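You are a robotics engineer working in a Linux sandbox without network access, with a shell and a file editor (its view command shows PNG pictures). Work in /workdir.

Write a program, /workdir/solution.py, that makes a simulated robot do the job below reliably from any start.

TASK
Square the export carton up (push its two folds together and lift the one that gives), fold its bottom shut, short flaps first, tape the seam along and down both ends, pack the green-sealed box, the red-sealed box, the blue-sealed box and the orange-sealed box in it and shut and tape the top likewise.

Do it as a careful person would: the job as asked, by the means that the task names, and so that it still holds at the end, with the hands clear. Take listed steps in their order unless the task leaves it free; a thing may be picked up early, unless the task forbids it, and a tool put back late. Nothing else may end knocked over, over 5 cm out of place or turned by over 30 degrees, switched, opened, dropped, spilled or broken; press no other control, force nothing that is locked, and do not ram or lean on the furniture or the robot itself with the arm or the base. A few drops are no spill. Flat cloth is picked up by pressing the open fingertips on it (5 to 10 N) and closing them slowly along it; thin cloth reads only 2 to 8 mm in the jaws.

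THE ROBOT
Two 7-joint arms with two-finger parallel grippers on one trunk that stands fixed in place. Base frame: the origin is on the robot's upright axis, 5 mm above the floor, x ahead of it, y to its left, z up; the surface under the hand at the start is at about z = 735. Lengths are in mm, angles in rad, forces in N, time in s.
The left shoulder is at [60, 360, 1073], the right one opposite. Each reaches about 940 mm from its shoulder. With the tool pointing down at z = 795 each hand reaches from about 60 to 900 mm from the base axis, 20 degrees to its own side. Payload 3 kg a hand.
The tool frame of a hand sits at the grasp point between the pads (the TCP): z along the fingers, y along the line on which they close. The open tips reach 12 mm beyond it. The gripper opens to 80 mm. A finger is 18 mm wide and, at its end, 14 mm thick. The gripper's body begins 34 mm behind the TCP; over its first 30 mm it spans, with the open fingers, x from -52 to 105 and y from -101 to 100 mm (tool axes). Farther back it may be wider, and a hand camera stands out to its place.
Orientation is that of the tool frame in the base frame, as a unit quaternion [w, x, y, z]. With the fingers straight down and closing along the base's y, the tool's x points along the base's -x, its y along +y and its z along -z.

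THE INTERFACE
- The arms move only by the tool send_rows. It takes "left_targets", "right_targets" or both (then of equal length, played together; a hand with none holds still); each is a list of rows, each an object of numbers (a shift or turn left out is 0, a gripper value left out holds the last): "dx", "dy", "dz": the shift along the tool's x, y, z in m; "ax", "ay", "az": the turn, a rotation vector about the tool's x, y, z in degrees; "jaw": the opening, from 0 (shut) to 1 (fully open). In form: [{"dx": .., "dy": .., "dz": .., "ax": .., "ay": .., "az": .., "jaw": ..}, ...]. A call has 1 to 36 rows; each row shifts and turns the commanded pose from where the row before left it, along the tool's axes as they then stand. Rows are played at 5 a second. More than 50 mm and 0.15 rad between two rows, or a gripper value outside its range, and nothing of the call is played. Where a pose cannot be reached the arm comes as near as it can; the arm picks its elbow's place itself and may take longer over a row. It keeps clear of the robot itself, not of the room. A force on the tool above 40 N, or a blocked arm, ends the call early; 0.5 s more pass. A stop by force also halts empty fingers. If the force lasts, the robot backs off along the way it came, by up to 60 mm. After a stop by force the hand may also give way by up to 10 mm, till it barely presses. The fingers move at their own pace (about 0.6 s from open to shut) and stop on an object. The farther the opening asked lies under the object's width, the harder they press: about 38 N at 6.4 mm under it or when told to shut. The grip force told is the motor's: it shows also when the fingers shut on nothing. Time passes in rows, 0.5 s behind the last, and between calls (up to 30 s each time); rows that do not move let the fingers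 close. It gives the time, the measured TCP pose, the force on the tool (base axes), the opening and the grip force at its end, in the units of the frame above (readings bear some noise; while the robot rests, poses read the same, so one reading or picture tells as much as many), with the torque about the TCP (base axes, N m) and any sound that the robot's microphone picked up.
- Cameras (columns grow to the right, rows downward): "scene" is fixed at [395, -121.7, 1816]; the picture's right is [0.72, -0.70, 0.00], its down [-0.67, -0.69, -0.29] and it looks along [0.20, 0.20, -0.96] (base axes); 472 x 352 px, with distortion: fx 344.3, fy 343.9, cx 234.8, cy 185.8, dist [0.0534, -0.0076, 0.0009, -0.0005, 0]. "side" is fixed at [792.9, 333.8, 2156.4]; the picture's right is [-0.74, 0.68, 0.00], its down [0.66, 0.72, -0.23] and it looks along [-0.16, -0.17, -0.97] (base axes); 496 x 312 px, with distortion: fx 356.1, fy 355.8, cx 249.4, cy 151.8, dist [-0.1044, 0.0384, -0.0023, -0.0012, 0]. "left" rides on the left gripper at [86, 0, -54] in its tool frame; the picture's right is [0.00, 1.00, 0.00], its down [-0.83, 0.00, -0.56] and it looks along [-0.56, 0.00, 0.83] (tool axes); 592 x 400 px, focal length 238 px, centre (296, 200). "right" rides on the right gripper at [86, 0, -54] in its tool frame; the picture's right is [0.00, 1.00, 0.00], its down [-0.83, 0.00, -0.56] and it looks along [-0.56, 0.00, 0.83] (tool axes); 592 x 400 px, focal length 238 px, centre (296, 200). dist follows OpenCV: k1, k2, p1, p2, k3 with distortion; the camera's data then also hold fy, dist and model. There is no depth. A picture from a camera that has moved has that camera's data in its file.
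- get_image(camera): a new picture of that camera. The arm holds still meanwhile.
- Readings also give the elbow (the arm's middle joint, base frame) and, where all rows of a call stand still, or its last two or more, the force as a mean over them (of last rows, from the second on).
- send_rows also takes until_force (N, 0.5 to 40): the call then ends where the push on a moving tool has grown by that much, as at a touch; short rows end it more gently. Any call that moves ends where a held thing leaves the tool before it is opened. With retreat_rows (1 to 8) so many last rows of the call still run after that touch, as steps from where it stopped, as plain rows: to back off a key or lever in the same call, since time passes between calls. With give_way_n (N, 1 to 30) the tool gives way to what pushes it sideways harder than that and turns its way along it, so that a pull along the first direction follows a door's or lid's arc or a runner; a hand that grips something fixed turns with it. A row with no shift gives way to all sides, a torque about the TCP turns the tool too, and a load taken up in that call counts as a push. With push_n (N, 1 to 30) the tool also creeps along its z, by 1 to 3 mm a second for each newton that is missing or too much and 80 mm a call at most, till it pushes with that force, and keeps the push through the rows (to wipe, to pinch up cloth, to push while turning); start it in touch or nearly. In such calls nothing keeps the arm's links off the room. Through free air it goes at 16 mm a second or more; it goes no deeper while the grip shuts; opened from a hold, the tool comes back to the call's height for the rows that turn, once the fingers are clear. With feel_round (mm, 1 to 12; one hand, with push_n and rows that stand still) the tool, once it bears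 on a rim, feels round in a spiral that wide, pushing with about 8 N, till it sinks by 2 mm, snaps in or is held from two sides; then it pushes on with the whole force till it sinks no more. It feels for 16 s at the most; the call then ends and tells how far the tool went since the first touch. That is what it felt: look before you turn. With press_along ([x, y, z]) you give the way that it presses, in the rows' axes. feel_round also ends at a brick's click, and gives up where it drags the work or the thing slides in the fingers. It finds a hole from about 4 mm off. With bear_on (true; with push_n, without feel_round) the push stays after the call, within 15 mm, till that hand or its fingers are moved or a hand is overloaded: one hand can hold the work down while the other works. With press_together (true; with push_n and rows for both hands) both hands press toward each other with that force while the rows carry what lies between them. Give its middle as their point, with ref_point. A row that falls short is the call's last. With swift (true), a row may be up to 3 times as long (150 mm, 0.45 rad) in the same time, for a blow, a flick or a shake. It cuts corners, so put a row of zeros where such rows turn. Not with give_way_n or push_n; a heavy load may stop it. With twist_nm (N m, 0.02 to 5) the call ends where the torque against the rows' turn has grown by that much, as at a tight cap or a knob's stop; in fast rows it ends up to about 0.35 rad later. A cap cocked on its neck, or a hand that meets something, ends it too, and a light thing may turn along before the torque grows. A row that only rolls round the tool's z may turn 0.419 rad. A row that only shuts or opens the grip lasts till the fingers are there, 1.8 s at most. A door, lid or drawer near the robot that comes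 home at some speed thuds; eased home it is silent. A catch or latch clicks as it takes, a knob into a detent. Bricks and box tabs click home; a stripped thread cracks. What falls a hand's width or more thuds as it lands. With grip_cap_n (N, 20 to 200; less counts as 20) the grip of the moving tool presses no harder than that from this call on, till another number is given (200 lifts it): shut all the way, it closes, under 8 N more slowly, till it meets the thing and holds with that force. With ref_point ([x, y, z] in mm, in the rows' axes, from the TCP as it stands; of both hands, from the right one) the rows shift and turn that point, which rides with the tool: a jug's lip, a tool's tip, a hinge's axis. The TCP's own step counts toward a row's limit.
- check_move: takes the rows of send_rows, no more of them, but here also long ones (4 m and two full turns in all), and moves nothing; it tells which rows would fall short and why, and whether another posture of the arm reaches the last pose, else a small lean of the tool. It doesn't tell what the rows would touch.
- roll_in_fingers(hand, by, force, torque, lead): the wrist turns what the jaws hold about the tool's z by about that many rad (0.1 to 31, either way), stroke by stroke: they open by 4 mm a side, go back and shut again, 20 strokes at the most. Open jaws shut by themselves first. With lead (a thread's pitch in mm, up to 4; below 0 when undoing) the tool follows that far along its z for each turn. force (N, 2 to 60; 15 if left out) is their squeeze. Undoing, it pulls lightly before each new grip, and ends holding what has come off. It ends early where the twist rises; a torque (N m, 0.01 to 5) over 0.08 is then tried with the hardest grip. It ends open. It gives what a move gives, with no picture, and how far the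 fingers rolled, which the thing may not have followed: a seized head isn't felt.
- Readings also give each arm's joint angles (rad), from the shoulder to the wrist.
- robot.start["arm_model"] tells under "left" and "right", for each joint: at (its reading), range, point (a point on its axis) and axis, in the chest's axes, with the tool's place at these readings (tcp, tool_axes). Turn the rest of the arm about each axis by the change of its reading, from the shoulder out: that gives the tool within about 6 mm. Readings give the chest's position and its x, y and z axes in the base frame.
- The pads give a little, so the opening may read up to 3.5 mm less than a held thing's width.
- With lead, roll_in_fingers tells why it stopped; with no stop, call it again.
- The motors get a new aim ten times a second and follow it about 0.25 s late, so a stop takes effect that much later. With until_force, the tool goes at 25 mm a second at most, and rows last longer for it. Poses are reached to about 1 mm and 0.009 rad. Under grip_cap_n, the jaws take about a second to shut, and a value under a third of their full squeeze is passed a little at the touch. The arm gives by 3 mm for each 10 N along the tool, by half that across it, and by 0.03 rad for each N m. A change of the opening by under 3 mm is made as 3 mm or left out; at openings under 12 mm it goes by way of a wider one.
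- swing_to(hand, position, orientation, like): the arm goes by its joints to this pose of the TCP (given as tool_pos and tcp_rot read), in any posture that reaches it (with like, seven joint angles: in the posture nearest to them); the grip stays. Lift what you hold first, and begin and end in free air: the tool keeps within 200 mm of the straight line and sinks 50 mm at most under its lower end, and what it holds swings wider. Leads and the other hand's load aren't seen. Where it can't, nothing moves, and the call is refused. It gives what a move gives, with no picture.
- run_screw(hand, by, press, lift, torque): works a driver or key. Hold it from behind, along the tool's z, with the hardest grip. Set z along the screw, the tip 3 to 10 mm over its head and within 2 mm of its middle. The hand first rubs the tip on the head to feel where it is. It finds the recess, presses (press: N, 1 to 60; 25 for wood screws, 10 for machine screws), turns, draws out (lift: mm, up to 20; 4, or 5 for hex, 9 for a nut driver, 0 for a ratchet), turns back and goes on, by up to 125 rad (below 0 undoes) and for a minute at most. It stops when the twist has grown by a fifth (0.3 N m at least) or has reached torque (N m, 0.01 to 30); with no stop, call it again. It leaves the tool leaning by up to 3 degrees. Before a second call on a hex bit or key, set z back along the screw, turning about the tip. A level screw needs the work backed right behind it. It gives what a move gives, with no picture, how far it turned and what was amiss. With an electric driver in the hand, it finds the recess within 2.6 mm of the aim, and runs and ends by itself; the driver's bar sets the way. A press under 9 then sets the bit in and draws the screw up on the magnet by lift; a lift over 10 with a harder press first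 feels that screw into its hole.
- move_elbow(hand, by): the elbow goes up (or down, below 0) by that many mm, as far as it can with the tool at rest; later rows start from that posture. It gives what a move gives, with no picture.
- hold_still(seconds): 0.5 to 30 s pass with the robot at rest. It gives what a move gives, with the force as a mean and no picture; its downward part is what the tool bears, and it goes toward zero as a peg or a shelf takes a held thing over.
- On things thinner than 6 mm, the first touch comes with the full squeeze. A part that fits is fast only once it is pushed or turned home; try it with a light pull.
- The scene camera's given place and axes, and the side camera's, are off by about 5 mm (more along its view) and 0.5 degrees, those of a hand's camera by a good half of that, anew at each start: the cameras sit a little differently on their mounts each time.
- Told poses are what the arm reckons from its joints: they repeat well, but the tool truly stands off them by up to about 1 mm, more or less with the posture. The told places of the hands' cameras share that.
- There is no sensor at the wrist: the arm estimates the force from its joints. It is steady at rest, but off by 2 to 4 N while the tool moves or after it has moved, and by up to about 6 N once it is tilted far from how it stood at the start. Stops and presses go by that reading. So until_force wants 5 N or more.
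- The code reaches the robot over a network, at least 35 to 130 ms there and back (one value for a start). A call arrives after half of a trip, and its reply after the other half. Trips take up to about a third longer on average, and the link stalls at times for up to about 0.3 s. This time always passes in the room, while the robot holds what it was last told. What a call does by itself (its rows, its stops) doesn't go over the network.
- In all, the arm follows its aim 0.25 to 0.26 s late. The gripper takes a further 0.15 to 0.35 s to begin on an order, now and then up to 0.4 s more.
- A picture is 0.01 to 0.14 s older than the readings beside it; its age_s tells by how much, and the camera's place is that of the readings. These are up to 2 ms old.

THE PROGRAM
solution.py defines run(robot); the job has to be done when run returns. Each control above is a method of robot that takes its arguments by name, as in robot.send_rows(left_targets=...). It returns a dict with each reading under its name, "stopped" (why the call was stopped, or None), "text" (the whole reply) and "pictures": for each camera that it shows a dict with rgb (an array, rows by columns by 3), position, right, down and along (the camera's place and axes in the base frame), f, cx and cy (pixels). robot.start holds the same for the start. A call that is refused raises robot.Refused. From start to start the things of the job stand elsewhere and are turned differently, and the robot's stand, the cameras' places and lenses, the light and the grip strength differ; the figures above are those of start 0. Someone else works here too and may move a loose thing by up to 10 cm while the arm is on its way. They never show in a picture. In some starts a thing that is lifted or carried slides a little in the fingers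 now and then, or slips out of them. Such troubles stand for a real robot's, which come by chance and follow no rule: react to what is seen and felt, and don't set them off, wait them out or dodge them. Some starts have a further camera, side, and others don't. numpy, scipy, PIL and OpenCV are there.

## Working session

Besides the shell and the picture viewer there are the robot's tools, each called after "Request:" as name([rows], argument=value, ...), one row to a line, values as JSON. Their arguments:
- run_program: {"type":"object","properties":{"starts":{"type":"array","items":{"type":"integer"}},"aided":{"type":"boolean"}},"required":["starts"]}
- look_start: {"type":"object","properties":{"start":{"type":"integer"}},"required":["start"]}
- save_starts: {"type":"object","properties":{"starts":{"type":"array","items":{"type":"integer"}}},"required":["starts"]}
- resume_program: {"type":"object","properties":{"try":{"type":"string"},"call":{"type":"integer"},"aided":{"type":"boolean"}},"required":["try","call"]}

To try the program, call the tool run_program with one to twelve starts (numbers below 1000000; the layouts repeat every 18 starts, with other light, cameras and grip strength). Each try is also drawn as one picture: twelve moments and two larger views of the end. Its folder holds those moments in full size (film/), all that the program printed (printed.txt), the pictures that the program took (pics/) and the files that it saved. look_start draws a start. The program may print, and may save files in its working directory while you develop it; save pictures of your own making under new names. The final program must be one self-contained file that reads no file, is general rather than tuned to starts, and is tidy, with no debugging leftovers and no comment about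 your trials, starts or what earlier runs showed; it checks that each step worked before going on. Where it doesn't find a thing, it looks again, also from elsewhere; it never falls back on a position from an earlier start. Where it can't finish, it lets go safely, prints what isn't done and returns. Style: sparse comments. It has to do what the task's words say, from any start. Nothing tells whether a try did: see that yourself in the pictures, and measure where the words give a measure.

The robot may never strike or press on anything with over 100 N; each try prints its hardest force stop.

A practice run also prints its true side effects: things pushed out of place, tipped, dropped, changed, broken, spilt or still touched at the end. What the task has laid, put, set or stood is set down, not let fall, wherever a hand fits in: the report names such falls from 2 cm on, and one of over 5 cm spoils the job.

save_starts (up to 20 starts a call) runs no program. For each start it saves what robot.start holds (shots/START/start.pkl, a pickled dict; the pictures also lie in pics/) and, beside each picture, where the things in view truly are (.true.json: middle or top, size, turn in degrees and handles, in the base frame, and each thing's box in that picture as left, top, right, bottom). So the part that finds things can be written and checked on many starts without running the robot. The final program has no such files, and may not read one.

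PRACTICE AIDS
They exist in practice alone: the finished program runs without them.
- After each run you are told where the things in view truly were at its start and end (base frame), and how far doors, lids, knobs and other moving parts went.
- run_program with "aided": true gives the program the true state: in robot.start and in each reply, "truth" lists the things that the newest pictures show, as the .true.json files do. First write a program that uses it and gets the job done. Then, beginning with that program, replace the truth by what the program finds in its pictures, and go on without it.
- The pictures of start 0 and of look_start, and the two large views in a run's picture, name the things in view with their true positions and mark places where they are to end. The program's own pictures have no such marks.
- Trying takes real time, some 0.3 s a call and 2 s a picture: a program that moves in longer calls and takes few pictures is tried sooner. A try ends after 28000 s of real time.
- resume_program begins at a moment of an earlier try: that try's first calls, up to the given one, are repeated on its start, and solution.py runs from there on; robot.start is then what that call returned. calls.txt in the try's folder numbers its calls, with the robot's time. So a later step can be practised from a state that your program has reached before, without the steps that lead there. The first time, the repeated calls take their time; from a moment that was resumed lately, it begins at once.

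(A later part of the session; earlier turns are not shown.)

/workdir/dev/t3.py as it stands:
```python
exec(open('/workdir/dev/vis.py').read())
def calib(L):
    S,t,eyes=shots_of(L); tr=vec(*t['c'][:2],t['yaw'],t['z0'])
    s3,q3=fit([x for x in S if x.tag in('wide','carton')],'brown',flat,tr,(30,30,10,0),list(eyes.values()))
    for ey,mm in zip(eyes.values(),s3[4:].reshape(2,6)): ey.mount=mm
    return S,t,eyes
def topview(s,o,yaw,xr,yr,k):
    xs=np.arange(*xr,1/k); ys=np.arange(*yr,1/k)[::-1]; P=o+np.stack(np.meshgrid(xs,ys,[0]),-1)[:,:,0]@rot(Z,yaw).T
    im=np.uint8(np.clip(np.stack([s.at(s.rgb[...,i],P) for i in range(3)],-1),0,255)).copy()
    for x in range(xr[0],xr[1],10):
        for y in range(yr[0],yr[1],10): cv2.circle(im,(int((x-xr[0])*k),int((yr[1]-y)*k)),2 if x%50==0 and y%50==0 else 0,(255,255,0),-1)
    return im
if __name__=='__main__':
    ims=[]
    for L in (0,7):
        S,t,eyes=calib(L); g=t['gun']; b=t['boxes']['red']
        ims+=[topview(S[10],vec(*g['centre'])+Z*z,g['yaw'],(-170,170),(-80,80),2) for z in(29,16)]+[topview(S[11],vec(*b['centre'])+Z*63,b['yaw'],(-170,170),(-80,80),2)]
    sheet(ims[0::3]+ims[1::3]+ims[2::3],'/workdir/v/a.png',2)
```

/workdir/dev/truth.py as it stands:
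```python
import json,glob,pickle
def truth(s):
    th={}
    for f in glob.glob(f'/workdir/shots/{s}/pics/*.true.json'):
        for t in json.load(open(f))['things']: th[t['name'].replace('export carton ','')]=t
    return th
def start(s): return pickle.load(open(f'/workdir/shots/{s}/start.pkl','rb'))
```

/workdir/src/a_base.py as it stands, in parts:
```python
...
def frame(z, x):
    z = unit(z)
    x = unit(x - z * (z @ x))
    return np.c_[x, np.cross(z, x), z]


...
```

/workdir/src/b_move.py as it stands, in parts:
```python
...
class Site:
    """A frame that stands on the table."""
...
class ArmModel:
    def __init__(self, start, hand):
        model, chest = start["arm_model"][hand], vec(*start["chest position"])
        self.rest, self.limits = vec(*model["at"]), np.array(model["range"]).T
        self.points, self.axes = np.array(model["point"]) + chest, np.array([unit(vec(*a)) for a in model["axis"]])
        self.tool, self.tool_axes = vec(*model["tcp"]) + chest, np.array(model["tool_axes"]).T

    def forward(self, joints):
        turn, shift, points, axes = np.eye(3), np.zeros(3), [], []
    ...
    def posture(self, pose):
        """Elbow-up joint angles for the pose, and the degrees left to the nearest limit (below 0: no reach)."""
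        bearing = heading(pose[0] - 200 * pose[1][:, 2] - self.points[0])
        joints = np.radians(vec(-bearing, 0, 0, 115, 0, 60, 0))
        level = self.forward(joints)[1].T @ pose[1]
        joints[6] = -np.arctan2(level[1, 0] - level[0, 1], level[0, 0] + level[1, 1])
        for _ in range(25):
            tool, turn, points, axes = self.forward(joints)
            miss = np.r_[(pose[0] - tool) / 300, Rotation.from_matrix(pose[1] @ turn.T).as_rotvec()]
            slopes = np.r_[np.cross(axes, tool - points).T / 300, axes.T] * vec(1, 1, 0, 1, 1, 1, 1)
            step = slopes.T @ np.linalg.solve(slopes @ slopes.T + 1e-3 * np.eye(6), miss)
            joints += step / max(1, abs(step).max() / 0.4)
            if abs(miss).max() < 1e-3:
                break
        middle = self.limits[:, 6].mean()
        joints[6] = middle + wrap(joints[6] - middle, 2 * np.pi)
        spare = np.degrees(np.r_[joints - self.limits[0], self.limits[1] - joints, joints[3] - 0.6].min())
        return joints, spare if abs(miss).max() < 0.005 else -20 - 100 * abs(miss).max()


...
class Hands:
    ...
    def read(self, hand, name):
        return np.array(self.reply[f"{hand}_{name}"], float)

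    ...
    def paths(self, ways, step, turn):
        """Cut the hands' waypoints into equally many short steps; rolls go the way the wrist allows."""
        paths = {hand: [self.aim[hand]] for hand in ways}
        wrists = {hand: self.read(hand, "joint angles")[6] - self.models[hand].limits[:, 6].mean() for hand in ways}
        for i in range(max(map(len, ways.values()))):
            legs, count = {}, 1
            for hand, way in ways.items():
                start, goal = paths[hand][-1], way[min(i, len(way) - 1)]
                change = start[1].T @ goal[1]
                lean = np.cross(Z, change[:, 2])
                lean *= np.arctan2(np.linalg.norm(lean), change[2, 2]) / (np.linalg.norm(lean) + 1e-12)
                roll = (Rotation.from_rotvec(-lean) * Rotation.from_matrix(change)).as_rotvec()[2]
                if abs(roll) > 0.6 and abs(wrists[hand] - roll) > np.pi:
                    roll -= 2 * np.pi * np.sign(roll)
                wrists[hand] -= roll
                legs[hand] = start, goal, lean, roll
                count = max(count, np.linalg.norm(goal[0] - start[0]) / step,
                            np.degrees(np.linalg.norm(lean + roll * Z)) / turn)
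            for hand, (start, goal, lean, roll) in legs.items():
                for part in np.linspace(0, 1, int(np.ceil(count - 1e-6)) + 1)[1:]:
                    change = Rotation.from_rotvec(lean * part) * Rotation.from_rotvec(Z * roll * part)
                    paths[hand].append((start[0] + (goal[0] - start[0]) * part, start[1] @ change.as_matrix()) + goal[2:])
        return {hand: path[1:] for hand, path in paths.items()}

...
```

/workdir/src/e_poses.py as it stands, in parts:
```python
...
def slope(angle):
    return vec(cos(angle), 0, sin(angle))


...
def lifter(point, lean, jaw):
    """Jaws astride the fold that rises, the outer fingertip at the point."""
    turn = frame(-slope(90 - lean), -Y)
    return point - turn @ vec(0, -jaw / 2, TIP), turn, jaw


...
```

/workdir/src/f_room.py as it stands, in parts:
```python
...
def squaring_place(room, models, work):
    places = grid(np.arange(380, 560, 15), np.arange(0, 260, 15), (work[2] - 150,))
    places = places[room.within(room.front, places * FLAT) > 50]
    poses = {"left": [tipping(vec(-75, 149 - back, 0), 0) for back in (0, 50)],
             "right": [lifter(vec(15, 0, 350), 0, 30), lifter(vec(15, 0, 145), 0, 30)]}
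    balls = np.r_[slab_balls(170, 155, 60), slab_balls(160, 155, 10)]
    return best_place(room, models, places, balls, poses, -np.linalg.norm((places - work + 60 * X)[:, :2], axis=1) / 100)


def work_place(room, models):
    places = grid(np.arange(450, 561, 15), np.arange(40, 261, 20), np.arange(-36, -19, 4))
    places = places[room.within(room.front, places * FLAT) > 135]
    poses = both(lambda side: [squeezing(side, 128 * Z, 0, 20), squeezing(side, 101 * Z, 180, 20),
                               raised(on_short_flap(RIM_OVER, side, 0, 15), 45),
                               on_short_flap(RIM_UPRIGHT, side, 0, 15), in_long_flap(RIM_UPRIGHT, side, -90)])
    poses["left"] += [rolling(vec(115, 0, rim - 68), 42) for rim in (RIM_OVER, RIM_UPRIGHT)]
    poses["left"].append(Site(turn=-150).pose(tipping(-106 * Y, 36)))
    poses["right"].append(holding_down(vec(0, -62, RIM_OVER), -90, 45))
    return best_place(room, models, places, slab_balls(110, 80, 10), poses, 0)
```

```bash
cd /workdir && python3 - <<'E'
s=open('src/b_move.py').read()
s=s.replace("""np.array(model["tool_axes"]).T
""","""np.array(model["tool_axes"]).T
        self.roll_sign = np.sign(self.axes[6] @ self.tool_axes[:, 2])
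""")
s=s.replace("vec(-bearing, 0, 0","vec(bearing * self.axes[0, 2], 0, 0").replace("joints[6] = -np.arctan2(","joints[6] = self.roll_sign * np.arctan2(")
s=s.replace("""{hand: self.read(hand, "joint angles")[6] - self.models[hand].limits[:, 6].mean() for hand in ways}""","""{hand: model.roll_sign * (self.read(hand, "joint angles")[6] - model.limits[:, 6].mean())
                  for hand, model in self.models.items()}""").replace("abs(wrists[hand] - roll)","abs(wrists[hand] + roll)").replace("wrists[hand] -= roll","wrists[hand] += roll")
open('src/b_move.py','w').write(s)
s=open('src/e_poses.py').read()
s=s.replace("frame(-slope(90 - lean), -Y)","frame(-slope(90 - lean), Y)").replace("vec(0, -jaw / 2, TIP)","vec(0, jaw / 2, TIP)")
open('src/e_poses.py','w').write(s)
s=open('src/f_room.py').read()
s=s.replace("np.arange(-36, -19, 4)","np.arange(-32, -11, 4)").replace("(work[2] - 150,)","(work[2] - 155,)").replace("Site(turn=-150)","Site(turn=-155)")
open('src/f_room.py','w').write(s)
E
python3 dev/t6.py
```

```text
0 | [ 540.  180. -140.] 42 c 0 q 19 r 1 0s | [465.  80. -24.] 36 l 1 q 9 l 3 1s | [ 395.  105. -179.] 29 c 0 q 31 l 0 0s
1 | [ 500.  280. -140.] 68 c 0 q 39 r 1 0s | [450.  40. -16.] 28 c 0 q 14 l 3 2s | [ 380.   45. -171.] 59 c 0 q 19 l 0 0s
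2 | [ 460.  200. -140.] 61 c 0 q 27 r 2 0s | [465. 120. -24.] 9 r 1 q 5 l 3 0s | [ 410.  135. -179.] 47 c 0 q 35 l 0 0s
3 | [ 540.  160. -140.] 52 c 0 q 17 r 1 0s | [450.  40. -24.] 46 r 1 q 12 l 3 1s | [ 380.  105. -179.] 50 c 0 q 28 l 0 0s
4 | [ 580.   80. -140.] 41 c 0 q 13 r 1 1s | [510. 100. -12.] 14 l 1 q 15 l 3 0s | [ 425.   30. -167.] 50 c 0 q 21 l 1 0s
5 | [ 620.  200. -120.] 40 c 0 q 39 r 1 0s | [450.  40. -28.] 45 c 0 q 11 l 3 1s | [ 380.  150. -183.] 59 c 0 q 34 l 0 0s
6 | [ 500.  160. -140.] 37 l 0 q 14 r 1 0s | [510.  60. -12.] 29 l 6 q 20 l 3 0s | [ 455.   30. -167.] 72 l 1 q 26 l 1 0s
7 | [ 560.   80. -140.] 27 c 0 q 12 r 1 0s | [450.  40. -32.] 7 l 1 q 11 l 3 0s | [ 380.   60. -187.] 60 c 0 q 35 l 0 0s
8 | [ 560.  220. -130.] 54 c 0 q 24 r 1 0s | [465.  40. -16.] 52 c 0 q 16 l 3 2s | [ 380.  120. -171.] 47 c 0 q 21 l 0 0s
9 | [ 480.  200. -140.] 89 c 0 q 29 r 2 1s | [495.  40. -12.] 56 l 6 q 19 l 7 1s | [ 455.  105. -167.] 73 c 0 q 28 l 0 0s
10 | [ 620.  160. -140.] 88 c 0 q 25 r 1 0s | [525. 100. -12.] 57 l 1 q 17 l 6 1s | [ 470.   75. -167.] 64 c 0 q 30 l 0 0s
11 | [ 500.  280. -100.] 53 c 0 q 30 r 1 0s | [495. 160. -28.] 17 l 6 q 7 l 3 2s | [ 395.  210. -183.] 57 l 1 q 41 l 0 0s
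12 | [ 500.  220. -140.] 80 c 0 q 33 r 2 0s | [495.  60. -12.] 47 l 6 q 18 l 3 1s | [ 455.  150. -167.] 72 c 0 q 31 l 0 0s
13 | [ 500.  200. -140.] 21 c 0 q 19 r 1 0s | [495. 180. -28.] 22 r 1 q 5 l 3 2s | [ 395.  180. -183.] 41 c 0 q 39 l 0 0s
14 | [ 580.  120. -140.] 49 c 0 q 17 r 1 1s | [480.  40. -20.] 34 l 1 q 17 l 3 1s | [ 395.   75. -175.] 62 c 0 q 26 l 0 0s
15 | [ 520.  160. -140.] 41 l 0 q 17 r 1 0s | [465. 120. -12.] 34 r 0 q 8 l 3 0s | [ 410.   75. -167.] 49 c 0 q 20 l 0 0s
16 | [ 520.  160. -140.] 52 l 0 q 17 r 1 0s | [450.  40. -28.] 29 l 6 q 12 l 3 0s | [ 380.  105. -183.] 56 l 1 q 32 l 0 0s
17 | [ 600.  140. -140.] 48 c 0 q 20 r 1 0s | [480.  80. -12.] 25 l 7 q 14 l 3 1s | [ 440.   30. -167.] 43 c 0 q 24 l 1 0s
```

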